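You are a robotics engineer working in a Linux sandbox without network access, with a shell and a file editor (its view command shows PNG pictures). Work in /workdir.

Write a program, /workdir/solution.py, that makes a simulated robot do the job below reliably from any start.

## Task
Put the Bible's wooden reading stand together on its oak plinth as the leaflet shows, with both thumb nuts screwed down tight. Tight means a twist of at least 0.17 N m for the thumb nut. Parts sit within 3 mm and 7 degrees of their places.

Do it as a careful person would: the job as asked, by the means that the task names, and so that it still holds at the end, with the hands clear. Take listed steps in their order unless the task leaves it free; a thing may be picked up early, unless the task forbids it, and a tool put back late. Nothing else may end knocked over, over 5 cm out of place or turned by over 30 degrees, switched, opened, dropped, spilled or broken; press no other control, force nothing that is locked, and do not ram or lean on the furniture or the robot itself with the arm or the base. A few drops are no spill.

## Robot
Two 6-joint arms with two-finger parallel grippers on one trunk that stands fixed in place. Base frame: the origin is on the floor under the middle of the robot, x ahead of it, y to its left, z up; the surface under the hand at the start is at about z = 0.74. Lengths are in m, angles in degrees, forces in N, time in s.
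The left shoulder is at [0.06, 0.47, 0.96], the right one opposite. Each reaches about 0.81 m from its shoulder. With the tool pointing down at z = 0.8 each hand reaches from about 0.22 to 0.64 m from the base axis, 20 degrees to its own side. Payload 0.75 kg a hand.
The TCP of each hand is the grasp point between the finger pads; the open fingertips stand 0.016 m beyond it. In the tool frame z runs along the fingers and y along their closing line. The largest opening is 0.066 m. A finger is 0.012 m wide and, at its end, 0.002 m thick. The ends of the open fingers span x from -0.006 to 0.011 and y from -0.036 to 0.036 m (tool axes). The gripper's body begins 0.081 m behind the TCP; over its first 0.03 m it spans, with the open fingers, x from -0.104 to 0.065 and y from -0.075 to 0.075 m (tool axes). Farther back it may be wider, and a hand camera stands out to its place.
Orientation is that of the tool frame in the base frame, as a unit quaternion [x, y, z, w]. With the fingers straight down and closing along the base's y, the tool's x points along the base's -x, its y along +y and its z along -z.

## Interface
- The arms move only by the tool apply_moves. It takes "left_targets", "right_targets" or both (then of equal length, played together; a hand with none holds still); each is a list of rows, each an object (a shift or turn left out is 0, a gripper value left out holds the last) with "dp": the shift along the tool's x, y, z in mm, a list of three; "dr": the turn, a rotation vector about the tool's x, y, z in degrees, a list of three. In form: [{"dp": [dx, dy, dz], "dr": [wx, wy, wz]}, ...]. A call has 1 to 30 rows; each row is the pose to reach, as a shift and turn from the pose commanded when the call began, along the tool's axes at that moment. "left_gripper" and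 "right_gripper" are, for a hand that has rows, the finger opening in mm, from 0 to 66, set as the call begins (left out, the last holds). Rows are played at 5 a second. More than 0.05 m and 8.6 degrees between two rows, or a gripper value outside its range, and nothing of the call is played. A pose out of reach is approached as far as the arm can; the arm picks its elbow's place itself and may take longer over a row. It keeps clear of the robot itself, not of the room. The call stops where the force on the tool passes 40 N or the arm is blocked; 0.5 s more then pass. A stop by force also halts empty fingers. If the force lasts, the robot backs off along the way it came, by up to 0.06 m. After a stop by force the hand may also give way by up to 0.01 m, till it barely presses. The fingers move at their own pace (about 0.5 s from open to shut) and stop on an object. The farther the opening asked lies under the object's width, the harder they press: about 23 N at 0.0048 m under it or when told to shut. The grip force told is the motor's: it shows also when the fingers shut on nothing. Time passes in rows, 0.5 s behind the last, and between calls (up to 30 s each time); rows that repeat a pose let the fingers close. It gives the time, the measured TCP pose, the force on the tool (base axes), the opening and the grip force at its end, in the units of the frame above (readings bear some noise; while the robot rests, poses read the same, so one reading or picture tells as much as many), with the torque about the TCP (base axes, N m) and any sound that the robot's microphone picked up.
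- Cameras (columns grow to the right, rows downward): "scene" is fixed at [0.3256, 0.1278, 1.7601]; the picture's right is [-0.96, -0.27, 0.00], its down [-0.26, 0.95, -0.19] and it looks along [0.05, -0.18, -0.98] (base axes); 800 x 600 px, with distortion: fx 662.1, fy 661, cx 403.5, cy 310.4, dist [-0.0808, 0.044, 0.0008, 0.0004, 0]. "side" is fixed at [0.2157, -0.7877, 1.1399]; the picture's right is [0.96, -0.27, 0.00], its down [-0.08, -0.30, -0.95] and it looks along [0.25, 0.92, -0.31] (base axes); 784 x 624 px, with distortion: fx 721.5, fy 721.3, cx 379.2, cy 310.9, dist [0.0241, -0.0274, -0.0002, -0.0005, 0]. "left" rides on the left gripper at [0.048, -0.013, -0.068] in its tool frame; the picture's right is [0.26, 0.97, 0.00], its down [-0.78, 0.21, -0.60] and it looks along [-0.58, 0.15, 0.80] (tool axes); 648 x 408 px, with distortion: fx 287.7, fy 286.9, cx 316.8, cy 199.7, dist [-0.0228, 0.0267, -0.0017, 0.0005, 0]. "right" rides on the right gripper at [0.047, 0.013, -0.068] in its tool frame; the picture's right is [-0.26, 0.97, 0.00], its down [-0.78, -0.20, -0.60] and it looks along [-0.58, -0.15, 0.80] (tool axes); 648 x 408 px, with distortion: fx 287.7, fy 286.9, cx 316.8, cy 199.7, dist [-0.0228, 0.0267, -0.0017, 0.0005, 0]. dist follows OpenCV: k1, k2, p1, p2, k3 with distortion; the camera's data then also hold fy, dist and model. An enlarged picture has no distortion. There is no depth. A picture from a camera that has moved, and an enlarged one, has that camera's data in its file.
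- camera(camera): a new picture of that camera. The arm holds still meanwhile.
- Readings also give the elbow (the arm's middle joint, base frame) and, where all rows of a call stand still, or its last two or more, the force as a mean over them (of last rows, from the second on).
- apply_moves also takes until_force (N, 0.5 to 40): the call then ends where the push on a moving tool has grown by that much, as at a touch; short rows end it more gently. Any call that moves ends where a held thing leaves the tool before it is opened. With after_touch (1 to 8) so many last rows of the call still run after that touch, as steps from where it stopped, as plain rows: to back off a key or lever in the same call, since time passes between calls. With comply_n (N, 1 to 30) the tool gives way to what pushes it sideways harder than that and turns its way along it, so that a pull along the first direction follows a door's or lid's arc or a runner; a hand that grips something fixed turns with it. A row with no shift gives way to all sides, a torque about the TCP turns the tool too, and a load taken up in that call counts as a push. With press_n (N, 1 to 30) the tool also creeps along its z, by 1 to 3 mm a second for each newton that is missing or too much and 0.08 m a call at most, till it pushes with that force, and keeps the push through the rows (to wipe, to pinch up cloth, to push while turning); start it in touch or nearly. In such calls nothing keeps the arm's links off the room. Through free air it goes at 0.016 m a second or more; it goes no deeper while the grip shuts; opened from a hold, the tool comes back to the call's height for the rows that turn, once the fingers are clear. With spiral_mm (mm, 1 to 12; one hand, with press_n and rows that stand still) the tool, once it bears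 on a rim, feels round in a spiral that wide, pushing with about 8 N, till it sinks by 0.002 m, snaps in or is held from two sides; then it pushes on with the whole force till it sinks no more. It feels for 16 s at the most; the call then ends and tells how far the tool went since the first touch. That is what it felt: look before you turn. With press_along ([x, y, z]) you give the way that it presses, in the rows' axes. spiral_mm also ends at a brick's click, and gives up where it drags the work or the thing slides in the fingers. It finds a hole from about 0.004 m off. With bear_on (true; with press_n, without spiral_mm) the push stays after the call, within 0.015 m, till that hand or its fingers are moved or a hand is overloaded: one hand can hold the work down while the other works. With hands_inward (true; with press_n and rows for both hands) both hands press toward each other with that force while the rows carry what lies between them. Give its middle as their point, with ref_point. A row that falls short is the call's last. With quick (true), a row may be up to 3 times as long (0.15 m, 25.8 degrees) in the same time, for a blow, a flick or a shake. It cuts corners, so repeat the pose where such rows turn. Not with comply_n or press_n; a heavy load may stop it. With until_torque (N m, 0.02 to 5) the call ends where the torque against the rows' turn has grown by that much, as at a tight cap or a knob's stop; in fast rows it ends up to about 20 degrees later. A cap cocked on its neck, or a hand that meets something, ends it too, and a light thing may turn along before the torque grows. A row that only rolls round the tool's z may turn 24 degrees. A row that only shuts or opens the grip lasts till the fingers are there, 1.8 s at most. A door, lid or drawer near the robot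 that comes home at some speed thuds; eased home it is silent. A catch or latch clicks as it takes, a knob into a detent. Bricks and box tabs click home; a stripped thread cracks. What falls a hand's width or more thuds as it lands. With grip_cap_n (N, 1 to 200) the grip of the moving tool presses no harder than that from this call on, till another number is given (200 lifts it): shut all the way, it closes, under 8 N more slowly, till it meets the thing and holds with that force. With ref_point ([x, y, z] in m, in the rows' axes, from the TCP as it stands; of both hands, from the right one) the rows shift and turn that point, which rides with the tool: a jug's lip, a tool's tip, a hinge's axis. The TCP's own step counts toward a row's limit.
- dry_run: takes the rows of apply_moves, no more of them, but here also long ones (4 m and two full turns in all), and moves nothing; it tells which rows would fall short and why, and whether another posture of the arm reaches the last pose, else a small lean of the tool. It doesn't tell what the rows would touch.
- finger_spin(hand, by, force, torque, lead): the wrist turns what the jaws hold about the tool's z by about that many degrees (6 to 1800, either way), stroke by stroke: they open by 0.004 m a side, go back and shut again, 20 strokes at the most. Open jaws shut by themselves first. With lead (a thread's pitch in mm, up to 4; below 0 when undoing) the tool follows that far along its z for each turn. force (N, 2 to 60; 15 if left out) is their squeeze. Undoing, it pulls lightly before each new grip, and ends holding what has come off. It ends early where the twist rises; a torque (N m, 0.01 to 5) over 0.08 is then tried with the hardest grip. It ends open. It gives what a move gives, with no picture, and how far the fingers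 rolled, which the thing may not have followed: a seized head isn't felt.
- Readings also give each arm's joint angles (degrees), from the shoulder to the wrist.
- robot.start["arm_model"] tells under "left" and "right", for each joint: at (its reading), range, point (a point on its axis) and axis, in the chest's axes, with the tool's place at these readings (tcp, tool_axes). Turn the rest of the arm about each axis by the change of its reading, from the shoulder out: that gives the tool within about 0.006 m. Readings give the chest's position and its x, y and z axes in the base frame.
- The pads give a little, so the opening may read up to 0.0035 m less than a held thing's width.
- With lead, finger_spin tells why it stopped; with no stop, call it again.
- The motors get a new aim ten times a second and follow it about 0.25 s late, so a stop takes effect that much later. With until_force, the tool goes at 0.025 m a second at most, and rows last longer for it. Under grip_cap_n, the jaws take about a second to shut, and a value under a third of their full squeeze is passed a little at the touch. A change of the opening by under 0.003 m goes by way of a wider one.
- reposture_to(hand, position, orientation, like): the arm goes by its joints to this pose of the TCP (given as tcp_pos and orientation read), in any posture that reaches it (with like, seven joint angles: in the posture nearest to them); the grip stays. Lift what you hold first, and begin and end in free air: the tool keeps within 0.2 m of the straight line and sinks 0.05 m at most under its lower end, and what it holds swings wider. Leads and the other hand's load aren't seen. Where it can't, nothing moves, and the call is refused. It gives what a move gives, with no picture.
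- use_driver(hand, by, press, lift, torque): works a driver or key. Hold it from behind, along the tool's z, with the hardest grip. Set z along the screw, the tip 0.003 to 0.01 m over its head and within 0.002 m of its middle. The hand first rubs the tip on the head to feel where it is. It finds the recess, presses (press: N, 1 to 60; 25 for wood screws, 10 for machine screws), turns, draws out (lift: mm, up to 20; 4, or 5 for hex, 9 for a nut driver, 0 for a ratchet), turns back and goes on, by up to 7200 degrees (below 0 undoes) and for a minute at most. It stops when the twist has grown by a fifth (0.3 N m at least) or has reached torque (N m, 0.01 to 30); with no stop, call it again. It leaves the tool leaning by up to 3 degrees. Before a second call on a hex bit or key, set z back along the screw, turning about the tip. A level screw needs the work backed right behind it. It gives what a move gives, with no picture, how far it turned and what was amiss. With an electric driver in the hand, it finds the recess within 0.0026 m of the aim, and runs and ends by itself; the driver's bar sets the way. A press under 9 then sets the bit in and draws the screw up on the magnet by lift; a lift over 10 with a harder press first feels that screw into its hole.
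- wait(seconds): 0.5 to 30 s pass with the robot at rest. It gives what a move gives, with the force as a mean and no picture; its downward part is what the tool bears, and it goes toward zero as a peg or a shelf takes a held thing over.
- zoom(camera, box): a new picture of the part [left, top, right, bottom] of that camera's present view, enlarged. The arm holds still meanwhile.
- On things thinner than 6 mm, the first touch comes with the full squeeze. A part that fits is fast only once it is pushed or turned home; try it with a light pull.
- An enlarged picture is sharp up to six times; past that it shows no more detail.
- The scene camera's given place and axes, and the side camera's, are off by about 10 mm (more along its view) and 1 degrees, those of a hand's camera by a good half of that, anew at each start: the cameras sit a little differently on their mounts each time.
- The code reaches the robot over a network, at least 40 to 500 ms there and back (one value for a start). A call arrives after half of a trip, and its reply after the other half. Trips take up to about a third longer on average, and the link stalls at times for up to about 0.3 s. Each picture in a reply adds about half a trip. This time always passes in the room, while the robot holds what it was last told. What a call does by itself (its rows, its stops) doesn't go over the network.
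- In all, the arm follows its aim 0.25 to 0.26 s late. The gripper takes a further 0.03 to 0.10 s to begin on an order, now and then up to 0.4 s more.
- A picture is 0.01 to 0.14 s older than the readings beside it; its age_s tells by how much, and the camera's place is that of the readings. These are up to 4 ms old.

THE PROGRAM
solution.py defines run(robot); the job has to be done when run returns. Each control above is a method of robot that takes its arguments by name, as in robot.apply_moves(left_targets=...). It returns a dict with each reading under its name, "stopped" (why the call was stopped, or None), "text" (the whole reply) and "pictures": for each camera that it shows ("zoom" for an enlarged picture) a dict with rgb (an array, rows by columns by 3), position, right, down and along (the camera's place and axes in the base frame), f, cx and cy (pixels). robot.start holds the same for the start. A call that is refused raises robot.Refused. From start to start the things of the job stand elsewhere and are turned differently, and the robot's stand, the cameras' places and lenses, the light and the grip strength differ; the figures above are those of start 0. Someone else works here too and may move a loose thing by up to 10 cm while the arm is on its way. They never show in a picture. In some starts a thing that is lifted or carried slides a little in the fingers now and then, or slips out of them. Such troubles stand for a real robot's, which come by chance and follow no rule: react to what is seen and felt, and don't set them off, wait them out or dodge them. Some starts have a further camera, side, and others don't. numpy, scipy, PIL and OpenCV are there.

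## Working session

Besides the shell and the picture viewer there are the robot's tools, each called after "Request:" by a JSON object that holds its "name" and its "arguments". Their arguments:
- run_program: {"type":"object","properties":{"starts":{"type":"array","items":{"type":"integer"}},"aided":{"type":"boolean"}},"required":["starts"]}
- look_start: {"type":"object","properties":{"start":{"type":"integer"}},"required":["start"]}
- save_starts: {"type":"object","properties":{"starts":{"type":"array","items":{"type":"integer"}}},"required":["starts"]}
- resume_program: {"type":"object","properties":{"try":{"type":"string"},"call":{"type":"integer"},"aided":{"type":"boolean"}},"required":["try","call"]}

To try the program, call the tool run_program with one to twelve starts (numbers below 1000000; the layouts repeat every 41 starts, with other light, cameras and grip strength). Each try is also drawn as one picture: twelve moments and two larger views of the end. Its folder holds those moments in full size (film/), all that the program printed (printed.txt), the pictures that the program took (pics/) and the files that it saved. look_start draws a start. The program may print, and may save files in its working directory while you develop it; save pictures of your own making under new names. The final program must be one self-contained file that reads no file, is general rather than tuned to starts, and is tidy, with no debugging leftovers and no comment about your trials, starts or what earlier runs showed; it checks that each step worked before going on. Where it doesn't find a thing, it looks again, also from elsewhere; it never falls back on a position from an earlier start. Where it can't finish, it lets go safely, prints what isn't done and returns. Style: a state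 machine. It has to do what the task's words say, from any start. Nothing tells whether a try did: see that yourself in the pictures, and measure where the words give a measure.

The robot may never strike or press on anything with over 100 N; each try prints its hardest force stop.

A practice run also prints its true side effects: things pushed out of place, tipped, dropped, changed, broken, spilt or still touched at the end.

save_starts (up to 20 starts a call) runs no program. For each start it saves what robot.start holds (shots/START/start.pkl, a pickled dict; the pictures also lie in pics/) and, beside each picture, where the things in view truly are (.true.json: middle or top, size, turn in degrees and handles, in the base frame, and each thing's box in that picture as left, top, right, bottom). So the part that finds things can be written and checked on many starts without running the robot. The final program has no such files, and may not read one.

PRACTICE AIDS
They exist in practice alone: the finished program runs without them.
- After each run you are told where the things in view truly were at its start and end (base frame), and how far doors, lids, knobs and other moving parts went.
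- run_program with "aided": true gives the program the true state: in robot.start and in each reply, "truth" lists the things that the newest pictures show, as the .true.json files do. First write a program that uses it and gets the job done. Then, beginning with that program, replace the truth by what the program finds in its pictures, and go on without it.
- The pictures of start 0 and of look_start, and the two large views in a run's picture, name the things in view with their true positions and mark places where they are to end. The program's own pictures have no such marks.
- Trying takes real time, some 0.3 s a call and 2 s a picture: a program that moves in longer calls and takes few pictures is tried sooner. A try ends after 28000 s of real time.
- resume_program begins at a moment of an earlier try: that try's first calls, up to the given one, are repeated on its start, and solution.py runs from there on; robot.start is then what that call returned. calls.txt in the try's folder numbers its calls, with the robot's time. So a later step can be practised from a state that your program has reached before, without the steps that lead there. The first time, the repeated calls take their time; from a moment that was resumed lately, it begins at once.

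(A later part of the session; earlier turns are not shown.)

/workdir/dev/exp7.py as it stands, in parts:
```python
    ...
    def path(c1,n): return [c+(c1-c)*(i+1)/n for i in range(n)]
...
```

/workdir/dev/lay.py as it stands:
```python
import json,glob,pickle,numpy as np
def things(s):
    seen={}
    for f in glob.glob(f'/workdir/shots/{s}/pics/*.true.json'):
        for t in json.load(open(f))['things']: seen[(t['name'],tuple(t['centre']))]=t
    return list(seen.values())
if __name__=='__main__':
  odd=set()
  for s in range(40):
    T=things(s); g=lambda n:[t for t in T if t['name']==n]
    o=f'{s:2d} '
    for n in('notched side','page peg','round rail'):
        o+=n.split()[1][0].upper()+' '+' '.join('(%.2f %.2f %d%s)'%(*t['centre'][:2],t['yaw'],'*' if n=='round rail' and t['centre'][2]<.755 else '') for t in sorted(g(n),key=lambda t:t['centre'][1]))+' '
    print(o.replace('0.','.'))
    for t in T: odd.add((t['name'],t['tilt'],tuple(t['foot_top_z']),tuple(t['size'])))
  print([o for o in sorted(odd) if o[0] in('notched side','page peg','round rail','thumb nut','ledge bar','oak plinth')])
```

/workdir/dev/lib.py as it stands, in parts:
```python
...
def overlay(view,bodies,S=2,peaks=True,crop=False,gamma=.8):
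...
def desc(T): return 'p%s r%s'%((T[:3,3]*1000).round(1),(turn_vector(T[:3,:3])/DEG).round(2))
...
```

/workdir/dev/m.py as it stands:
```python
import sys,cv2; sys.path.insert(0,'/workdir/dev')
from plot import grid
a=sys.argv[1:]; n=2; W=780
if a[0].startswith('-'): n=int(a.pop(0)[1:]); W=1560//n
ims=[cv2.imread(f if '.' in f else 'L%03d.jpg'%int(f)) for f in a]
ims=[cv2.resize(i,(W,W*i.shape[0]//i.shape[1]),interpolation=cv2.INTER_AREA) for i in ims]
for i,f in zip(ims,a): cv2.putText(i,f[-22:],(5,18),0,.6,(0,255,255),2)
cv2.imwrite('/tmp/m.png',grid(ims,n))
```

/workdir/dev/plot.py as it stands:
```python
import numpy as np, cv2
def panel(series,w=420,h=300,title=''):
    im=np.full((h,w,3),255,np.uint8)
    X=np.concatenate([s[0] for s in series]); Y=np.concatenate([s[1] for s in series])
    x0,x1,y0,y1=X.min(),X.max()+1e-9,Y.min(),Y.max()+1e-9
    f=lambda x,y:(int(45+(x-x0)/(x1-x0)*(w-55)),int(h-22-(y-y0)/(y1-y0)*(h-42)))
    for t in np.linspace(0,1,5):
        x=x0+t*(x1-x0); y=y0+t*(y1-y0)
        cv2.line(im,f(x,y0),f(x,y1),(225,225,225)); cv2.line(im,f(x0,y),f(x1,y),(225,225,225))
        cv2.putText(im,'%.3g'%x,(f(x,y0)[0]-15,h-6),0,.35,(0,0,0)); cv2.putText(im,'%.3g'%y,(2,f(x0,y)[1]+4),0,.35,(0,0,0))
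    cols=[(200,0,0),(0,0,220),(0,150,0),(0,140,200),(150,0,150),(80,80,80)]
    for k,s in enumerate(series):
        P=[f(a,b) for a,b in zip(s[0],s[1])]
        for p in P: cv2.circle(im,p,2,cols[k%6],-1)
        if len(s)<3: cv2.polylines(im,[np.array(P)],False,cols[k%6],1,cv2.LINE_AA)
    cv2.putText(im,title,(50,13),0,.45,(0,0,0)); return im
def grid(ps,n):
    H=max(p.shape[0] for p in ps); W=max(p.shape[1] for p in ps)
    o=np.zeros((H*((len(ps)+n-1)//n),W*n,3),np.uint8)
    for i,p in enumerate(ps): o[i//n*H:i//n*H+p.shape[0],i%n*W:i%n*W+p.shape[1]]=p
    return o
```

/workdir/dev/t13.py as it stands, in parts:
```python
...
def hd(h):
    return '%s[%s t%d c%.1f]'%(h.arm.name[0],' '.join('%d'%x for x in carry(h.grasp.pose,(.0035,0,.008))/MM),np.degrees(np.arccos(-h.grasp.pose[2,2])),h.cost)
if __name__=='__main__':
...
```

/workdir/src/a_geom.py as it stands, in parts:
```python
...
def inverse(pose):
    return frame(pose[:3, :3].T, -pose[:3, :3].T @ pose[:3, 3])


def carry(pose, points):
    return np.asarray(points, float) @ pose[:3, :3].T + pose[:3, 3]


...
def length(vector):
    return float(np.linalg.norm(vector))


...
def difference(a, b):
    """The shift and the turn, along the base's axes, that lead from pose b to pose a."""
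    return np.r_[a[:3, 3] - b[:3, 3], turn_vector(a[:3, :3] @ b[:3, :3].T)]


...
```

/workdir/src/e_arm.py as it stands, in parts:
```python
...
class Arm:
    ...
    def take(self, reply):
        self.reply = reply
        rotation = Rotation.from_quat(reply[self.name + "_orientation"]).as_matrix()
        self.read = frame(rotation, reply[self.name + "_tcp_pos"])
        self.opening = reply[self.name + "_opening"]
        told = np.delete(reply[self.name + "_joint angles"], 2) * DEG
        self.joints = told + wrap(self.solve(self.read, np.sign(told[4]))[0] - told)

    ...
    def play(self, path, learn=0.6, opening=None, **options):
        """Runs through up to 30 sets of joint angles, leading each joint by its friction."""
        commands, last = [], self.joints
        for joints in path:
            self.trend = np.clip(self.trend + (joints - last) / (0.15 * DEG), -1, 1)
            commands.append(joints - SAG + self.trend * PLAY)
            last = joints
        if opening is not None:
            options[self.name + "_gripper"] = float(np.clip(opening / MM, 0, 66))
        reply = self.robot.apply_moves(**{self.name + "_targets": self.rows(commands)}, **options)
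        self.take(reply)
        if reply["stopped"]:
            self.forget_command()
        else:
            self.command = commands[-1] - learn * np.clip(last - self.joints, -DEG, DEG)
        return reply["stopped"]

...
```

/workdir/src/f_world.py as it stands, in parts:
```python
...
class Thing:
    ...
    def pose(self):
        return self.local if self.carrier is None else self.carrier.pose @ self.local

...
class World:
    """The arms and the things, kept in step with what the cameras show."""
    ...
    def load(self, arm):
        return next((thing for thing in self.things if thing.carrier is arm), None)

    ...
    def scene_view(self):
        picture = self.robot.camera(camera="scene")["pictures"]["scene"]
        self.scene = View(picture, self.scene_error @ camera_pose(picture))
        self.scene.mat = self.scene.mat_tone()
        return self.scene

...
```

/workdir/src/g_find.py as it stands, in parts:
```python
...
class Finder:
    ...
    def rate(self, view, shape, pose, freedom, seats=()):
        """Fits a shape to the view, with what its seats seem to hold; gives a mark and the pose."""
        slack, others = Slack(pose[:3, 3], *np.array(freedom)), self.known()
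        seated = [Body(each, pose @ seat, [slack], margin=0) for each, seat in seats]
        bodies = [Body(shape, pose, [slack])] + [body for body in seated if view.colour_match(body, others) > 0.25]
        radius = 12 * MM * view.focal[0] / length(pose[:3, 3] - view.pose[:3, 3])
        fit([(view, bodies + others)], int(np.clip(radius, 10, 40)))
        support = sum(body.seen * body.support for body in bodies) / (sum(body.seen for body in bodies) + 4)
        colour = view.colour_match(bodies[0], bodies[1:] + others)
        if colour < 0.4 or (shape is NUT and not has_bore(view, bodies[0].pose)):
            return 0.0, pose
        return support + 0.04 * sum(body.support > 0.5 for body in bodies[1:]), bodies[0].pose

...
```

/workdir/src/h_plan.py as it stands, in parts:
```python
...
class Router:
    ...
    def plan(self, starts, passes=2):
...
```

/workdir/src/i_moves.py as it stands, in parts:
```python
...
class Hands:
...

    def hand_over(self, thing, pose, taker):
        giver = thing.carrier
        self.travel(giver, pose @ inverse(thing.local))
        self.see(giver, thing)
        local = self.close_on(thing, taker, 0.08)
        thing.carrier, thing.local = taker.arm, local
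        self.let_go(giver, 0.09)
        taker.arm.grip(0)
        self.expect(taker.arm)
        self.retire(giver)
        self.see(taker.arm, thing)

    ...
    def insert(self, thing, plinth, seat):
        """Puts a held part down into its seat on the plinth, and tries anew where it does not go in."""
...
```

View /workdir/start0/pics/000_scene.png

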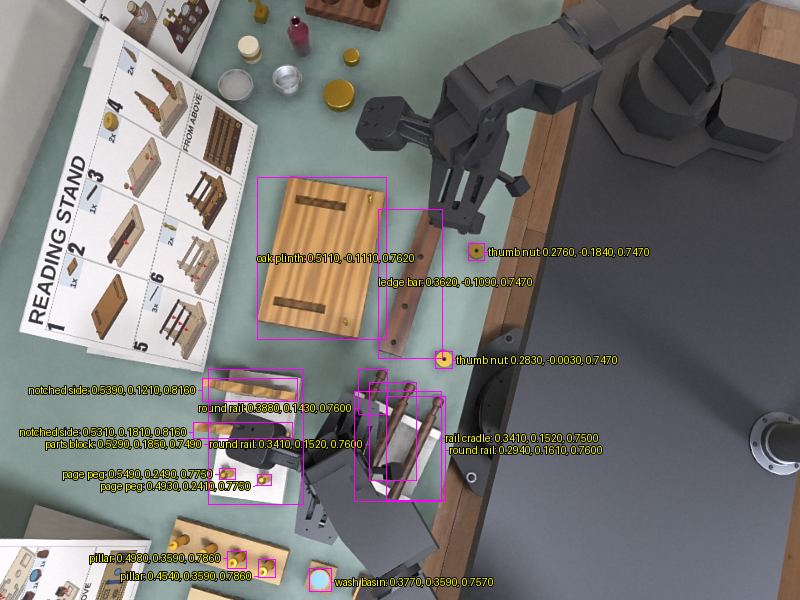

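```bash
cd /workdir/dev; (timeout 560 python3 t13.py $(seq 0 2 39) > /tmp/pa.txt 2>&1 &); timeout 560 python3 t13.py $(seq 1 2 39) > /tmp/pb.txt 2>&1; sleep 5; cat /tmp/pa.txt /tmp/pb.txt | sort -n | cut -c1-230
```

```text
0 10s ledge:r_    nut r[-3 0 12 t0 c0.0] lay[ 0.39 -0.49] SLIDE[ 0.4  -0.21] ledge:r nut:r nut:r side:lr side:lr rail:lr rail:lr rail:r peg:l peg:lr
1 12s    ledge r[-3 0 10 t0 c0.0] lay[ 0.44 -0.49] SLIDE[ 0.45 -0.28] ledge:r nut:r nut:l_ nut:r side:lr side:lr rail:lr rail:lr rail:r peg:lr peg:lr
2 6s ledge:r_    nut r[-3 0 12 t0 c0.0] lay[ 0.39 -0.44] SLIDE[ 0.43 -0.24] ledge:r nut:r nut:r side:lr side:lr rail:r    rail l[0 0 -1 t0 c0.0] >r[-30 0 -1 t0 c1.9] 1.9 in 0.4 TROUBLE no hand can get at the round rail
3 4s ledge:r_ rail:r_ nut:r_    nut r[-3 0 12 t0 c0.0] TROUBLE there is no way on for the thumb nut
4 3s ledge:r_    nut r[-3 0 12 t0 c0.0] lay[ 0.33 -0.12] SLIDE[ 0.46 -0.3 ] ledge:r nut:r    nut r[-3 0 12 t0 c0.0] in 0.1 TROUBLE no hand can get at the notched side
5 0s  TROUBLE no hand can get at the ledge bar
6 11s ledge:r_    nut r[-3 0 12 t0 c0.0] lay[ 0.39 -0.51] SLIDE[ 0.42 -0.23] ledge:r nut:r nut:r side:lr side:lr rail:lr rail:lr rail:lr peg:l peg:lr
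7 13s ledge:r_ nut:r_    nut r[-3 0 12 t0 c-0.0] lay[ 0.44 -0.52] SLIDE[ 0.43 -0.26] ledge:r nut:r nut:r side:lr side:lr rail:r rail:lr rail:r peg:lr peg:lr
8 14s ledge:r_ nut:r_    nut r[-3 0 12 t0 c0.0] lay[ 0.46 -0.44] SLIDE[ 0.44 -0.25] ledge:r nut:r nut:r side:lr side:lr rail:lr rail:lr rail:lr peg:lr peg:lr
9 16s ledge:r_ rail:r_ nut:r_    nut r[-3 0 12 t0 c0.1] lay[ 0.49 -0.62] SLIDE[ 0.41 -0.27] ledge:r nut:r nut:r side:lr side:lr rail:r rail:lr rail:lr peg:lr peg:lr
10 12s ledge:r_    nut r[-3 0 12 t0 c0.0] lay[ 0.39 -0.43] SLIDE[ 0.42 -0.23] ledge:r nut:r nut:r side:lr side:lr rail:r rail:lr rail:lr peg:lr peg:lr
11 14s  TROUBLE there is no free way for the plinth
12 6s ledge:r_    nut r[-3 0 12 t0 c0.0] lay[ 0.39 -0.51] SLIDE[ 0.42 -0.22] ledge:r nut:r nut:r side:lr side:lr rail:lr    rail r[2 0 0 t14 c2.9] in 0.8 TROUBLE no hand can get at the round rail
13 11s ledge:r_    nut r[-3 0 12 t0 c0.0] lay[ 0.39 -0.52] SLIDE[ 0.42 -0.24] ledge:r nut:r nut:r side:lr side:lr rail:lr rail:lr rail:lr peg:lr peg:lr
14 10s ledge:r_ nut:r_    rail r[0 0 2 t0 c0.9] lay[ 0.39 -0.48] SLIDE[ 0.43 -0.25] ledge:r nut:r nut:r side:r side:lr rail:r rail:r rail:r peg:lr peg:lr
15 10s ledge:r_ nut:r_    nut r[-3 0 12 t0 c0.0] lay[ 0.44 -0.52] SLIDE[ 0.41 -0.22] ledge:r nut:r nut:r side:lr side:lr rail:r rail:lr rail:lr peg:l peg:lr
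16 10s    ledge r[-3 0 10 t0 c0.0] lay[ 0.39 -0.54] SLIDE[ 0.46 -0.28] ledge:r nut:r nut:r side:lr side:lr rail:r rail:r rail:r peg:lr peg:lr
17 14s ledge:r_ nut:r_ nut:r_    rail r[0 0 2 t0 c0.5] lay[ 0.38 -0.6 ] SLIDE[ 0.43 -0.25] ledge:r nut:r nut:r side:lr side:lr rail:r rail:lr rail:lr peg:lr peg:lr
18 8s ledge:r_ rail:l_    nut r[-3 0 12 t0 c0.0] lay[ 0.25 -0.19] SLIDE[ 0.4  -0.21] ledge:r nut:r nut:r side:lr side:lr rail:r    rail l[0 0 -1 t0 c0.3] >r[-30 0 -1 t0 c1.9] 2.2 in 0.4 TROUBLE no hand can get at the round rail
19 9s ledge:r_    nut r[-3 0 12 t0 c0.0] lay[ 0.39 -0.51] SLIDE[ 0.41 -0.22] ledge:r nut:r nut:r side:lr side:lr rail:lr rail:lr rail:r peg:l peg:lr
20 10s    ledge r[-3 0 10 t0 c0.0] lay[ 0.39 -0.46] SLIDE[ 0.42 -0.23] ledge:r nut:r nut:r side:lr side:lr rail:lr rail:lr rail:lr peg:l peg:lr
21 13s ledge:r_ nut:r_ rail:r_    nut r[-3 0 12 t0 c0.3] lay[ 0.36 -0.62] SLIDE[ 0.42 -0.25] ledge:r nut:r nut:r side:rlr side:lr rail:r rail:r rail:lr peg:lr peg:lr
22 10s    ledge r[-3 0 10 t0 c0.0] lay[ 0.39 -0.51] SLIDE[ 0.4  -0.21] ledge:r nut:r nut:l_ nut:r side:lr side:lr rail:lr rail:lr rail:lr peg:l peg:lr
23 10s ledge:r_    nut r[1 0 13 t25 c2.3] lay[ 0.46 -0.56] SLIDE[ 0.41 -0.24] ledge:r nut:r_ nut:r nut:r side:lr side:lr rail:lr rail:r rail:lr peg:lr peg:lr
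24 12s ledge:r_    nut r[-3 0 12 t0 c0.0] lay[ 0.39 -0.49] SLIDE[ 0.42 -0.23] ledge:r nut:l_ nut:r nut:r side:lr side:lr rail:lr rail:lr rail:lr peg:lr peg:lr
25 10s ledge:r_ nut:r_    nut r[-3 0 12 t0 c0.0] lay[ 0.39 -0.54] SLIDE[ 0.42 -0.22] ledge:r nut:r nut:r side:lr side:lr rail:r rail:lr rail:lr peg:l peg:lr
26 5s ledge:r_    nut r[-3 0 12 t0 c0.0] lay[ 0.39 -0.4 ] SLIDE[ 0.4 -0.2] ledge:r nut:r nut:r side:lr side:lr rail:r    rail l[0 0 -1 t0 c0.0] >r[-30 0 -1 t0 c1.9] 2.2 in 0.4 TROUBLE no hand can get at the round rail
27 2s ledge:r_    nut r[-3 0 12 t0 c-0.0] lay[ 0.39 -0.52] SLIDE[ 0.44 -0.25] ledge:r nut:r    nut r[-3 0 12 t0 c0.0] in 0.1 TROUBLE no hand can get at the notched side
28 11s ledge:r_    nut r[-3 0 12 t0 c0.0] lay[ 0.39 -0.44] SLIDE[ 0.36 -0.17] ledge:r nut:r nut:r side:lr side:lr rail:lr rail:lr rail:lr peg:l peg:lr
29 12s ledge:r_ nut:r_ nut:r_    rail r[0 0 2 t0 c0.9] lay[ 0.38 -0.6 ] SLIDE[ 0.41 -0.22] ledge:r nut:r nut:r side:lr side:lr rail:lr rail:lr rail:r peg:l peg:lr
30 13s ledge:r_ nut:r_    nut r[-3 0 12 t0 c0.1] lay[ 0.46 -0.48] SLIDE[ 0.43 -0.24] ledge:r nut:r nut:r side:lr side:lr rail:lr rail:lr rail:r peg:lr peg:lr
31 14s ledge:r_    nut r[-3 0 12 t0 c0.2] lay[ 0.39 -0.51] SLIDE[ 0.42 -0.24] ledge:r nut:l_ nut:r nut:r side:lr side:lr rail:lr rail:lr rail:lr peg:lr peg:lr
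32 7s ledge:r_    nut r[-3 0 12 t0 c0.0] lay[ 0.42 -0.48] SLIDE[ 0.39 -0.18] ledge:r nut:r nut:r side:lr side:lr rail:lr    rail l[0 0 -1 t0 c0.0] >r[-30 0 -1 t0 c1.9] 2.2 in 0.4 TROUBLE no hand can get at the round rail
33 12s ledge:r_    nut r[-3 0 12 t0 c0.0] lay[ 0.39 -0.4 ] SLIDE[ 0.4 -0.2] ledge:r nut:r nut:r side:lr side:lr rail:lr rail:lr rail:lr peg:l peg:lr
34 12s ledge:r_    nut r[-3 0 12 t0 c0.0] lay[ 0.39 -0.46] SLIDE[ 0.38 -0.19] ledge:r nut:r nut:r side:lr side:lr rail:lr rail:lr rail:lr peg:l peg:lr
35 0s  TROUBLE no hand can get at the round rail
36 12s    ledge r[-3 0 10 t0 c0.0] lay[ 0.39 -0.4 ] SLIDE[ 0.37 -0.18] ledge:r nut:r nut:l_ nut:r side:lr side:lr rail:lr rail:lr rail:lr peg:l peg:lr
37 14s    ledge r[-3 0 10 t0 c0.0] lay[ 0.39 -0.44] SLIDE[ 0.42 -0.24] ledge:r nut:r nut:l_ nut:r side:lr side:lr rail:r rail:lr rail:lr peg:lr peg:lr
38 14s ledge:r_ nut:r_    nut r[-3 0 12 t0 c0.0] lay[ 0.47 -0.54] SLIDE[ 0.42 -0.24] ledge:r nut:r nut:r side:lr side:lr rail:lr rail:lr rail:lr peg:lr peg:lr
39 12s    ledge r[-3 0 10 t0 c0.5] lay[ 0.44 -0.51] SLIDE[ 0.43 -0.26] ledge:r nut:r nut:l_ nut:r side:lr side:lr rail:lr rail:lr rail:lr peg:lr peg:lr
```

```bash
cd /workdir/dev; python3 - <<'E'
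from lay import *
for s in range(40):
    T=things(s); g=lambda n:[t for t in T if t['name']==n]
    o=f'{s:2d} '
    for n in('oak plinth','ledge bar','thumb nut','notched side','page peg','rail cradle'):
        o+=n.split()[1][0].upper()+' '+' '.join('(%.2f %.2f%s)'%(*t['centre'][:2],' %d'%t['yaw'] if n in('oak plinth','ledge bar','rail cradle','notched side') else '') for t in sorted(g(n),key=lambda t:t['centre'][1]))+' '
    print(o.replace('0.','.'))
E
```

```text
 0 P (.51 -.11 -85) B (.36 -.11 -92) N (.28 -.18) (.28 -.00) S (.54 .12 -82) (.53 .18 -82) P (.49 .24) (.55 .25) C (.34 .15 -101) 
 1 P (.58 -.18 -97) B (.41 -.18 -86) N (.32 -.09) (.30 .09) S (.56 .07 -90) (.56 .13 -90) P (.54 .20) (.59 .20) C (.41 .12 -84) 
 2 P (.56 -.05 -95) B (.41 -.12 -92) N (.36 -.19) (.33 -.07) S (.60 .14 -91) (.60 .20 -91) P (.63 .26) (.57 .27) C (.44 .18 -98) 
 3 P (.60 -.18 -86) B (.42 -.21 -81) N (.33 -.18) (.31 -.09) S (.57 .03 -99) (.58 .09 -99) P (.62 .15) (.56 .16) C (.41 .07 -82) 
 4 P (.56 -.25 92) B (.42 -.21 -89) N (.36 -.20) (.37 -.07) S (.60 -.02 -93) (.60 .04 -93) P (.63 .10) (.58 .11) C (.41 .11 -93) 
 5 P (.49 -.10 90) B (.38 -.11 -88) N (.27 -.25) (.28 -.17) S (.52 .11 -104) (.54 .17 -104) P (.58 .23) (.53 .24) C (.35 .18 -87) 
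 6 P (.56 -.11 -88) B (.41 -.04 -86) N (.34 -.17) (.33 -.01) S (.58 .13 -102) (.60 .19 -102) P (.64 .25) (.58 .26) C (.40 .22 -86) 
 7 P (.58 -.14 -103) B (.44 -.21 -88) N (.34 -.22) (.36 -.15) S (.57 .05 -91) (.57 .11 -91) P (.59 .18) (.54 .18) C  
 8 P (.56 -.14 -82) B (.41 -.11 -90) N (.34 -.24) (.33 -.13) S (.58 .04 -84) (.58 .10 -84) P (.54 .17) (.60 .17) C (.41 .15 -104) 
 9 P (.55 -.08 -86) B (.42 -.07 -91) N (.32 -.19) (.32 -.03) S (.58 .17 -97) (.59 .23 -97) P (.63 .29) (.57 .30) C  
10 P (.56 -.08 -83) B (.42 -.06 -88) N (.35 -.18) (.34 .00) S (.59 .10 -87) (.59 .17 -87) P (.56 .23) (.61 .23) C (.40 .19 -93) 
11 P (.63 -.08 -81) B (.45 -.11 -82) N (.37 -.19) (.35 .18) S (.63 .15 -88) (.62 .21 -88) P (.59 .28) (.65 .28) C (.47 .20 -87) 
12 P (.52 -.12 -82) B (.38 -.11 -89) N (.25 -.24) (.31 -.22) S (.58 .07 -90) (.58 .13 -90) P (.55 .20) (.61 .20) C (.36 .14 -85) 
13 P (.54 -.10 -96) B (.39 -.13 -83) N (.31 -.12) (.32 -.04) S (.59 .14 -102) (.61 .20 -102) P (.65 .25) (.59 .26) C (.40 .17 -112) 
14 P (.54 -.27 90) B (.38 -.29 -100) N (.36 -.12) (.25 .00) S (.55 -.00 -80) (.54 .06 -80) P (.50 .12) (.55 .12) C  
15 P (.54 -.09 -98) B (.38 -.08 -94) N (.32 -.14) (.32 -.09) S (.57 .12 -78) (.56 .17 -78) P (.51 .23) (.57 .24) C (.36 .25 -61) 
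16 P (.55 -.24 -85) B (.36 -.27 -68) N (.27 -.34) (.28 -.10) S (.55 .03 -102) (.56 .09 -102) P (.60 .14) (.55 .16) C  
17 P (.58 -.11 -87) B (.42 -.12 -94) N (.32 -.21) (.32 -.16) S (.62 .07 -85) (.62 .13 -85) P (.58 .19) (.64 .20) C (.41 .17 -93) 
18 P (.55 -.15 -88) B (.41 -.10 -97) N (.33 -.15) (.32 .01) S (.62 .10 -75) (.60 .15 -75) P (.56 .21) (.61 .22) C (.43 .13 -95) 
19 P (.55 -.11 -96) B (.39 -.20 -86) N (.32 -.18) (.28 -.07) S (.56 .13 -75) (.54 .18 -75) P (.50 .24) (.55 .26) C  
20 P (.53 -.13 -105) B (.36 -.07 -84) N (.27 -.14) (.28 -.08) S (.56 .07 -94) (.56 .13 -94) P (.59 .19) (.54 .20) C (.40 .19 -105) 
21 P (.56 -.27 94) B (.44 -.24 -89) N (.31 -.34) (.37 -.25) S (.59 -.02 -90) (.59 .04 -90) P (.56 .10) (.62 .10) C (.42 .04 -90) 
22 P (.52 -.13 -100) B (.36 -.06 -77) N (.28 -.01) (.46 .04) S (.55 .09 -99) (.56 .14 -99) P (.60 .20) (.54 .21) C (.38 .18 -95) 
23 P (.54 -.11 82) B (.39 -.18 -87) N (.33 -.23) (.29 -.06) S (.52 .09 -93) (.52 .15 -93) P (.55 .21) (.49 .22) C (.34 .15 -80) 
24 P (.60 -.11 -88) B (.44 -.15 -93) N (.38 -.23) (.42 .01) S (.59 .10 -96) (.60 .16 -96) P (.63 .22) (.57 .23) C (.43 .16 -98) 
25 P (.58 -.18 -80) B (.40 -.22 -97) N (.33 -.23) (.30 -.12) S (.57 .01 -89) (.56 .07 -89) P (.54 .14) (.59 .14) C (.41 .09 -83) 
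26 P (.52 -.11 -90) B (.39 -.10 85) N (.26 -.22) (.30 -.07) S (.54 .08 -90) (.54 .14 -90) P (.51 .20) (.57 .20) C (.37 .14 -90) 
27 P (.61 -.17 -89) B (.45 -.23 -94) N (.36 -.23) (.40 -.07) S (.63 .07 -67) (.60 .12 -67) P (.55 .17) (.60 .19) C (.39 .12 -84) 
28 P (.51 -.02 -90) B (.37 -.01 -83) N (.30 -.10) (.26 .02) S (.57 .17 -70) (.55 .23 -70) P (.50 .28) (.56 .30) C (.35 .27 -88) 
29 P (.56 -.11 -85) B (.43 -.20 -89) N (.36 -.20) (.34 -.15) S (.58 .09 -91) (.58 .14 -91) P (.61 .21) (.55 .21) C (.43 .14 -89) 
30 P (.59 -.19 -84) B (.45 -.22 -89) N (.33 -.29) (.34 -.12) S (.59 .08 -98) (.60 .14 -98) P (.64 .20) (.58 .21) C  
31 P (.59 -.09 -92) B (.44 -.20 89) N (.38 -.06) (.40 .06) S (.58 .10 -93) (.58 .17 -93) P (.61 .23) (.56 .23) C (.42 .20 -90) 
32 P (.54 -.01 -78) B (.37 -.07 -85) N (.30 -.09) (.30 .00) S (.52 .18 -96) (.53 .24 -96) P (.56 .30) (.51 .31) C (.36 .27 -78) 
33 P (.53 -.07 -90) B (.37 -.20 -84) N (.30 -.06) (.32 .03) S (.54 .14 -109) (.56 .20 -109) P (.60 .25) (.55 .27) C  
34 P (.55 -.03 -86) B (.38 -.07 -83) N (.31 -.11) (.29 -.01) S (.57 .20 -95) (.58 .26 -95) P (.61 .32) (.55 .33) C (.38 .26 -89) 
35 P (.56 -.06 -90) B (.42 -.06 -88) N (.37 .10) (.30 .12) S (.59 .13 -90) (.59 .19 -90) P (.56 .26) (.62 .26) C (.42 .20 -90) 
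36 P (.53 -.03 -85) B (.36 -.09 -105) N (.25 .01) (.32 .08) S (.57 .19 -83) (.56 .25 -83) P (.53 .31) (.58 .32) C (.39 .26 -91) 
37 P (.50 -.17 -92) B (.35 -.16 -103) N (.27 -.12) (.24 .14) S (.58 .02 -90) (.58 .08 -90) P (.55 .14) (.60 .14) C (.38 .18 -108) 
38 P (.57 -.13 87) B (.44 -.13 -89) N (.33 -.11) (.37 -.03) S (.62 .07 -84) (.61 .13 -84) P (.58 .19) (.63 .19) C (.41 .20 -79) 
39 P (.60 -.03 -95) B (.42 -.04 -66) N (.32 .01) (.41 .12) S (.63 .16 -92) (.63 .22 -92) P (.66 .28) (.60 .28) C (.43 .27 -103) 
```

```bash
cd /workdir; python3 - <<'E'
import json
d=json.load(open('shots/0/pics/000_scene.true.json'))
print({k:v for k,v in d.items() if k!='things'})
for t in d['things']: print(t)
E
ls runs | tail -3; ls runs/019_start37 | head; head -5 runs/019_start37/calls.txt; df -h /workdir | tail -1; cat solution.py
```

```text
{'time_s': 0.0}
{'name': 'oak plinth', 'centre': [0.511, -0.111, 0.762], 'size': [0.24, 0.16, 0.044], 'yaw': -85.0, 'tilt': 0, 'foot_top_z': [0.74, 0.784], 'box': [257, 177, 386, 339]}
{'name': 'notched side', 'centre': [0.531, 0.181, 0.816], 'size': [0.012, 0.11, 0.14], 'yaw': -82.0, 'tilt': 0, 'foot_top_z': [0.746, 0.886], 'box': [193, 422, 292, 438]}
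{'name': 'page peg', 'centre': [0.493, 0.241, 0.775], 'size': [0.013, 0.013, 0.058], 'yaw': -82.0, 'tilt': 0, 'foot_top_z': [0.746, 0.804], 'box': [257, 474, 271, 485]}
{'name': 'notched side', 'centre': [0.539, 0.121, 0.816], 'size': [0.012, 0.11, 0.14], 'yaw': -82.0, 'tilt': 0, 'foot_top_z': [0.746, 0.886], 'box': [202, 378, 297, 401]}
{'name': 'page peg', 'centre': [0.549, 0.249, 0.775], 'size': [0.013, 0.013, 0.058], 'yaw': -82.0, 'tilt': 0, 'foot_top_z': [0.746, 0.804], 'box': [219, 468, 235, 479]}
{'name': 'round rail', 'centre': [0.294, 0.161, 0.76], 'size': [0.212, 0.016, 0.016], 'yaw': -101.0, 'tilt': 0, 'foot_top_z': [0.752, 0.768], 'box': [386, 396, 445, 500]}
{'name': 'round rail', 'centre': [0.341, 0.152, 0.76], 'size': [0.212, 0.016, 0.016], 'yaw': -101.0, 'tilt': 0, 'foot_top_z': [0.752, 0.768], 'box': [369, 382, 416, 480]}
{'name': 'round rail', 'centre': [0.388, 0.143, 0.76], 'size': [0.212, 0.016, 0.016], 'yaw': -101.0, 'tilt': 0, 'foot_top_z': [0.752, 0.768], 'box': [358, 369, 387, 414]}
{'name': 'ledge bar', 'centre': [0.362, -0.109, 0.747], 'size': [0.24, 0.038, 0.014], 'yaw': -92.0, 'tilt': 0, 'foot_top_z': [0.74, 0.754], 'box': [378, 209, 442, 358]}
{'name': 'thumb nut', 'centre': [0.283, -0.003, 0.747], 'size': [0.025, 0.025, 0.015], 'yaw': 46.0, 'tilt': 0, 'foot_top_z': [0.74, 0.755], 'box': [435, 351, 452, 368]}
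{'name': 'thumb nut', 'centre': [0.276, -0.184, 0.747], 'size': [0.025, 0.025, 0.015], 'yaw': 6.0, 'tilt': 0, 'foot_top_z': [0.74, 0.755], 'box': [468, 243, 484, 260]}
{'name': 'rail cradle', 'centre': [0.341, 0.152, 0.75], 'size': [0.12, 0.144, 0.021], 'yaw': -101.0, 'tilt': 0, 'foot_top_z': [0.74, 0.761], 'box': [354, 391, 441, 501]}
{'name': 'parts block', 'centre': [0.529, 0.185, 0.749], 'size': [0.19, 0.11, 0.018], 'yaw': -82.0, 'tilt': 0, 'foot_top_z': [0.74, 0.758], 'box': [208, 369, 303, 504]}
{'name': 'pillar', 'centre': [0.454, 0.359, 0.786], 'size': [0.012, 0.012, 0.08], 'yaw': -90.0, 'tilt': 0, 'foot_top_z': [0.746, 0.826], 'box': [258, 559, 275, 577]}
{'name': 'wash basin', 'centre': [0.377, 0.359, 0.757], 'size': [0.03, 0.03, 0.022], 'yaw': -90.0, 'tilt': 0, 'foot_top_z': [0.746, 0.768], 'box': [309, 568, 331, 591]}
{'name': 'pillar', 'centre': [0.498, 0.359, 0.786], 'size': [0.012, 0.012, 0.08], 'yaw': -90.0, 'tilt': 0, 'foot_top_z': [0.746, 0.826], 'box': [227, 551, 246, 568]}
017_start37
018_start37
019_start37
calls.txt
film
film.png
pics
printed.txt
solution.py
1 3.4 s apply_moves
2 5.1 s apply_moves
3 6.5 s apply_moves
4 6.7 s camera
5 8.4 s apply_moves
/dev/vda        252G  2.1G   80G   3% /
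import sys; sys.path.insert(0,'/workdir/dev')
from aid import *
def run(robot):
    w=restore(robot,'018_start37/spin5'); R,L=w.right,w.left; robot=w.robot
    P=get(w,'plinth')[0]; le=get(w,'ledge')[0]; nut=[t for t in get(w,'nut') if t.carrier is P][0]
    R.grip(0); print(R.reply['right_grip_force'])
    roll(R,50)
    for a in list(range(56,150,5))+[140,135,130,125,120,115]:
        r=roll(R,a); pl=truth(robot.camera(camera='scene'),'oak plinth')[0] if a%3==0 else None
        print(a,(R.joints[5]/DEG).round(1),r['right_wrist_torque'],r['right_wrist_force'],r['right_opening'],r['right_grip_force'],pl and (pl['centre'],pl['yaw']),[l for l in r['text'].split('\n') if 'sound' in l or 'hear' in l])
    R.grip(.036); R.move(raised(R.pose,.02))
```

```bash
cd /workdir; cp dev/aid.py dev/aid_old.py; cat > dev/aid.py <<'E'
from lib import *
import time,gzip,io,traceback
KINDS=[plinth_kind,ledge_kind,nut_kind,side_kind,rail_kind,peg_kind,block_kind,cradle_kind]
SHAPES=[k.shape for k in KINDS]+[PALM,LINK]
TN={plinth_kind:'oak plinth'}
AB={plinth_kind:'PL',ledge_kind:'le',nut_kind:'nu',side_kind:'si',rail_kind:'ra',peg_kind:'pe',block_kind:'BL',cradle_kind:'CR'}
LOG=[None]; PICS=[True]
def log(*a):
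    if LOG[0] is None: LOG[0]=open('log.txt','a')
    print(*a,file=LOG[0],flush=True)
class Counted:
    def __init__(s,robot,n=0): s.r=robot; s.n=n; s.start=robot.start; s.Refused=robot.Refused; s.truth=robot.start.get('truth'); s.t=robot.start.get('time_s',0)
    def __getattr__(s,k):
        f=getattr(s.r,k)
        def g(**a):
            s.n+=1
            try: r=f(**a)
            except s.Refused as e: log('   #%d REFUSED'%s.n,k,e); raise
            if r.get('truth'): s.truth=r['truth']
            s.t=r.get('time_s',s.t)
            if k not in('camera','zoom'):
                h=[x for x in('left','right') if x+'_targets' in a or a.get('hand')==x]
                extra=[l for l in r['text'].split('\n') if not l.startswith(('left_','right_','chest','time_s','truth')) and l.strip()]
                o=' '.join('%s %s F%s o%.1f'%(x[0],(np.array(r[x+'_tcp_pos'])/MM).round(1),np.round(r[x+'_wrist_force']).astype(int),r[x+'_opening']/MM)+(' tz%.2f'%r[x+'_wrist_torque'][2]) for x in h)
                log('   #%d %.0fs'%(s.n,s.t),'n%d'%len(a.get(h[0]+'_targets',[])) if h else '',o,*['%s=%s'%(q,np.round(v,2)) for q,v in a.items() if not q.endswith('targets') and q!='hand'],' | '.join(extra)[:260])
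            return r
        return g
def mid(kind):
    p=np.vstack([s[-1] for s in kind.shape.solids]); return (p.min(0)+p.max(0))/2
def true_of(w,t):
    c=carry(t.pose,mid(t.kind)); T=[x for x in (w.robot.truth or []) if x['name']==TN.get(t.kind,t.kind.name)]
    if T:
        x=min(T,key=lambda x:length(c-x['centre'])); return x,(c-x['centre'])/MM
    return None,None
def tell(w,t):
    o='%s%d:%.2f/%.1f'%(AB[t.kind],t.seen,t.support,t.colour); x,d=true_of(w,t)
    if x: o+='(%.0f %.0f %.0f)'%tuple(d)
    return o
_look=World.look
def look(w,arm,target=None,*a,**k):
    t0=time.time(); r=_look(w,arm,target,*a,**k); n=w.robot.n
    if PICS[0]:
        for i,s in enumerate(w.sights): cv2.imwrite('L%04d%s.jpg'%(n,'' if i==0 else 'z'),overlay(*s,S=1.5 if i==0 else 1.2),[1,80])
    log('  L%d'%n,arm.name[0] if arm else 'S','ok' if r else 'NO','%.1fs'%(time.time()-t0),' '.join(tell(w,t) for t in w.things if t.seen>5 or t is target),*['HOLD '+desc(inverse(t.local)) for t in w.things if t.carrier is arm and arm])
    return r
World.look=look
_match=World.match
def match(w,arm,views,*a):
    global fit
    _fit=fit.__globals__['fit']
    def spy(sights,*b): w.sights=sights; return _fit(sights,*b)
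    fit.__globals__['fit']=spy
    try: return _match(w,arm,views,*a)
    finally: _fit.__globals__['fit']=_fit
World.match=match
def save(job,name,state):
    w=job.world
    class P(pickle.Pickler):
        def persistent_id(s,o):
            if o is w.robot: return 'robot'
            if isinstance(o,Shape): return 's%d'%SHAPES.index(o) if o in SHAPES else None
            if isinstance(o,Kind): return 'k%d'%KINDS.index(o)
            if isinstance(o,np.ndarray) and o.ndim>=2 and o.shape[:2] in((600,800),(408,648)): return 'none'
            if isinstance(o,dict) and 'pictures' in o and o['pictures']: return 'empty'
    sights=w.__dict__.pop('sights',None)
    with gzip.open(name+'.ck','wb',1) as f: P(f).dump((job,w.robot.n,state))
    w.sights=sights
def restore(robot,f):
    robot=Counted(robot)
    class U(pickle.Unpickler):
        def persistent_load(s,k): return robot if k=='robot' else None if k in('none','empty') else (SHAPES if k[0]=='s' else KINDS)[int(k[1:])]
    job,robot.n,state=U(gzip.open(glob.glob('/workdir/runs/%s_*/c%04d*.ck'%(f[0],f[1]))[0],'rb')).load()
    fresh=Job(robot)
    for a,b in((job,fresh),(job.world,fresh.world),(job.hands,fresh.hands),*zip(job.world.arms,fresh.world.arms)):
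        for k,v in b.__dict__.items(): a.__dict__.setdefault(k,v)
    for arm in job.world.arms:
        if arm.reply is None: arm.reply=robot.start
    return job,state
def hd(h):
    return '%s[%s t%d c%.1f]'%(h.arm.name[0],' '.join('%d'%x for x in carry(h.grasp.pose,(.0035,0,.008))/MM),np.degrees(np.arccos(-h.grasp.pose[2,2])),h.cost)
class Halt(BaseException): pass
def instrument(job,until,most):
    count=[0]; T0=time.time()
    def wrap_state(name):
        f=getattr(Job,name)
        def g(self):
            w=self.world; n=w.robot.n
            if name not in('route','choose','check','report') and not glob.glob('c%04d*'%n): save(self,'c%04d_%s'%(n,name),name)
            o='== #%d %.0fs/%.0fs %s %s'%(n,w.robot.t,time.time()-T0,name,AB[self.part.kind] if self.part else '')
            if name=='pick': o+=' '+hd(self.plan.hold)
            if name=='hand_over': o+=' '+hd(self.plan.taker)+' at '+desc(self.plan.pose)
            log(o); count[0]+=1
            if until(self,name) or count[0]>most: print('HALT',o); raise Halt
            try: return f(self)
            except (Trouble,w.robot.Refused) as e: log('!! #%d TROUBLE'%w.robot.n,e); print('#%d %s:'%(w.robot.n,name),end=' '); raise
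        g.__name__=name; setattr(Job,name,g)
    for name in STATES:
        if hasattr(Job,name): wrap_state(name)
STATES='wake survey make_way slide choose route pick hand_over lay_down insert screw check inspect recover give_up report reseat search'.split()
def main(robot,resume=None,until=lambda job,name:False,most=400,state=None,pics=True):
    PICS[0]=pics
    if resume: job,st=restore(robot,resume)
    else: job,st=Job(Counted(robot)),'wake'
    instrument(job,until,most)
    try: job.run(getattr(job,state or st))
    except Halt: pass
    return job
def err(arm,T): d=difference(arm.pose,T); return '%s %s F%s o%.1f'%((d[:3]/MM).round(1),(d[3:]/DEG).round(1),arm.reply[arm.name+'_wrist_force'],arm.opening/MM)
E
cat > dev/go.sh <<'E'
#!/bin/bash
# usage: go.sh "main args"
cat > /workdir/solution.py <<F
import sys; sys.path.insert(0,'/workdir/dev')
from aid import *
def run(robot):
    main(robot,$1)
F
E
chmod +x dev/go.sh
sed -i '/self.sights = sights/d' src/f_world.py; sed -i 's/, \[slack\], margin=0)/, [slack])/' src/g_find.py
sed -i "s|'L%03d.jpg'%int(f))|'L%04d%s.jpg'%(int(f.rstrip('z')),'z'*f.endswith('z')))|" dev/m.py
dev/go.sh "until=lambda j,n:n=='make_way'"; cat solution.py
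```

```text
import sys; sys.path.insert(0,'/workdir/dev')
from aid import *
def run(robot):
    main(robot,until=lambda j,n:n=='make_way')
```

Request:
{"name": "run_program", "arguments": {"starts": [0], "aided": true}}

```text
start 0: the program ran to its end; ended at 49 s after 35 calls; force stops 0; side effects: none; picture: runs/020_start0/film.png
truly, at the start (base frame, m): oak plinth middle [0.511, -0.111, 0.762], turned -85.0 degrees; notched side middle [0.531, 0.181, 0.816], turned -82.0 degrees; page peg middle [0.493, 0.241, 0.775], turned -82.0 degrees; notched side middle [0.539, 0.121, 0.816], turned -82.0 degrees; page peg middle [0.549, 0.249, 0.775], turned -82.0 degrees; round rail middle [0.294, 0.161, 0.76], turned -101.0 degrees; round rail middle [0.341, 0.152, 0.76], turned -101.0 degrees; round rail middle [0.388, 0.143, 0.76], turned -101.0 degrees; ledge bar middle [0.362, -0.109, 0.747], turned -92.0 degrees; thumb nut middle [0.283, -0.003, 0.747], turned 46.0 degrees; thumb nut middle [0.276, -0.184, 0.747], turned 6.0 degrees; rail cradle middle [0.341, 0.152, 0.75], turned -101.0 degrees; parts block middle [0.529, 0.185, 0.749], turned -82.0 degrees; pillar middle [0.454, 0.359, 0.786], turned -90.0 degrees; wash basin middle [0.377, 0.359, 0.757], turned -90.0 degrees; pillar middle [0.498, 0.359, 0.786], turned -90.0 degrees
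truly, at the end (base frame, m): oak plinth middle [0.511, -0.111, 0.762], turned -85.0 degrees; notched side middle [0.531, 0.181, 0.816], turned -82.0 degrees; page peg middle [0.493, 0.241, 0.775], turned -82.0 degrees; notched side middle [0.539, 0.121, 0.816], turned -82.0 degrees; page peg middle [0.549, 0.249, 0.775], turned -82.0 degrees; round rail middle [0.294, 0.161, 0.76], turned -101.0 degrees; round rail middle [0.341, 0.152, 0.76], turned -101.0 degrees; round rail middle [0.388, 0.143, 0.76], turned -101.0 degrees; ledge bar middle [0.362, -0.109, 0.747], turned -92.0 degrees; thumb nut middle [0.283, -0.003, 0.747], turned 46.0 degrees; thumb nut middle [0.276, -0.184, 0.747], turned 6.0 degrees; bread table middle [0.34, 0.56, 0.758], turned -94.0 degrees; lampstand middle [0.34, 0.49, 0.767], turned -84.0 degrees; basin foot middle [0.34, 0.425, 0.754], turned -90.0 degrees; tabernacle base middle [0.495, 0.587, 0.749], turned -90.0 degrees; bronze altar middle [0.303, 0.359, 0.758], turned -97.0 degrees
HALT == #35 49s/42s make_way
```

```bash
cd /workdir/runs/020*; cut -c1-330 log.txt; ls -la *.ck; python3 /workdir/dev/m.py L*.jpg
```

```text
== #0 0s/0s wake 
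   #1 4s n19 l [ 322.3  577.6 1034.1] F[10  2  4] o66.0 tz0.03 left joints allow a turn about the tool's z of: [150.0, -190.0]
   #2 9s n19 r [ 320.7 -580.3 1034.3] F[10 -4  6] o66.0 tz-0.02 right joints allow a turn about the tool's z of: [190.0, -150.0]
== #2 9s/3s survey 
   #17 22s n16 l [357.7 200.6 996.8] F[-9  8 -3] o66.0 tz-0.03 left joints allow a turn about the tool's z of: [210.0, -130.0]
   #18 24s n2 l [359.1 199.6 997.4] F[-7  6 -3] o20.1 tz-0.01 left_gripper=20.0 left joints allow a turn about the tool's z of: [210.0, -130.0]
   #20 25s n2 l [359.2 199.4 997.6] F[-7  6 -2] o66.0 tz-0.02 left_gripper=66.0 left joints allow a turn about the tool's z of: [210.0, -130.0]
  L22 l ok 1.4s PL118:0.73/0.9(10 1 0) BL245:0.90/0.9 si199:0.82/1.0(8 3 0) si164:0.81/1.0(8 2 0) pe87:0.85/0.8(7 3 0) pe67:0.88/0.8(7 2 0) le19:0.91/0.7(10 1 0) ra229:0.76/0.9(12 4 -12) ra116:0.91/0.8(10 3 -12) ra6:0.00/0.0(8 3 -12)
  L23 l ok 1.6s PL117:0.70/0.9(10 1 0) BL245:0.90/0.9(8 3 0) si198:0.83/1.0(9 3 0) si163:0.80/0.9(8 2 1) pe87:0.87/0.9(7 3 0) pe67:0.90/0.8(7 2 0) le19:0.91/0.7(10 1 0) ra229:0.76/0.9(12 4 -12) ra116:0.90/0.8(10 3 -12)
   #24 32s n16 l [ 317.   576.7 1033. ] F[10  4  2] o66.0 tz-0.01 left joints allow a turn about the tool's z of: [150.0, -190.0]
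   #25 36s n19 r [ 356.4 -150.2  994.2] F[ -9 -10  -3] o66.0 tz0.02 right joints allow a turn about the tool's z of: [120.0, -220.0]
   #26 38s n2 r [ 356.8 -150.1  994.5] F[-9 -9 -4] o20.5 tz-0.01 right_gripper=20.0 right joints allow a turn about the tool's z of: [120.0, -220.0]
   #28 39s n2 r [ 356.7 -149.5  994.6] F[-4 -4  0] o66.0 tz0.02 right_gripper=66.0 right joints allow a turn about the tool's z of: [120.0, -220.0]
  L30 r ok 1.0s PL445:0.90/1.0(11 2 0) BL91:0.76/0.9 si49:0.86/1.0(9 3 0) si25:0.82/1.0(7 2 1) le263:0.80/0.8(10 -0 0) nu36:1.00/1.0(13 -0 0) ra137:0.89/0.9(11 8 -12)
  L31 r ok 1.2s PL445:0.90/1.0(11 2 0) BL91:0.74/0.8 si49:0.87/1.0(8 3 0) si24:0.87/1.0(7 2 1) le263:0.80/0.8(10 -0 0) nu36:0.99/1.0(13 -0 0) ra137:0.89/0.9(11 8 -12)
   #32 45s n12 r [ 291.7 -425.  1004.4] F[9 3 4] o66.0 tz-0.04 right joints allow a turn about the tool's z of: [160.0, -180.0]
  L33 r ok 0.9s PL96:0.96/1.0(11 2 0) le128:0.92/0.8(10 -1 0)
  L34 r ok 0.7s PL97:0.96/1.0(11 2 0) le125:0.92/0.8(10 -0 -0)
   #35 49s n7 r [ 300.  -583.3 1027.3] F[-8  3 -5] o66.0 tz0.02 right joints allow a turn about the tool's z of: [190.0, -150.0]
== #35 49s/42s make_way 
-rw-r--r-- 1 agent agent  21611 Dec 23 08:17 c0000_wake.ck
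-rw-r--r-- 1 agent agent  24446 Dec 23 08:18 c0002_survey.ck
-rw-r--r-- 1 agent agent 151677 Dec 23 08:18 c0035_make_way.ck
```

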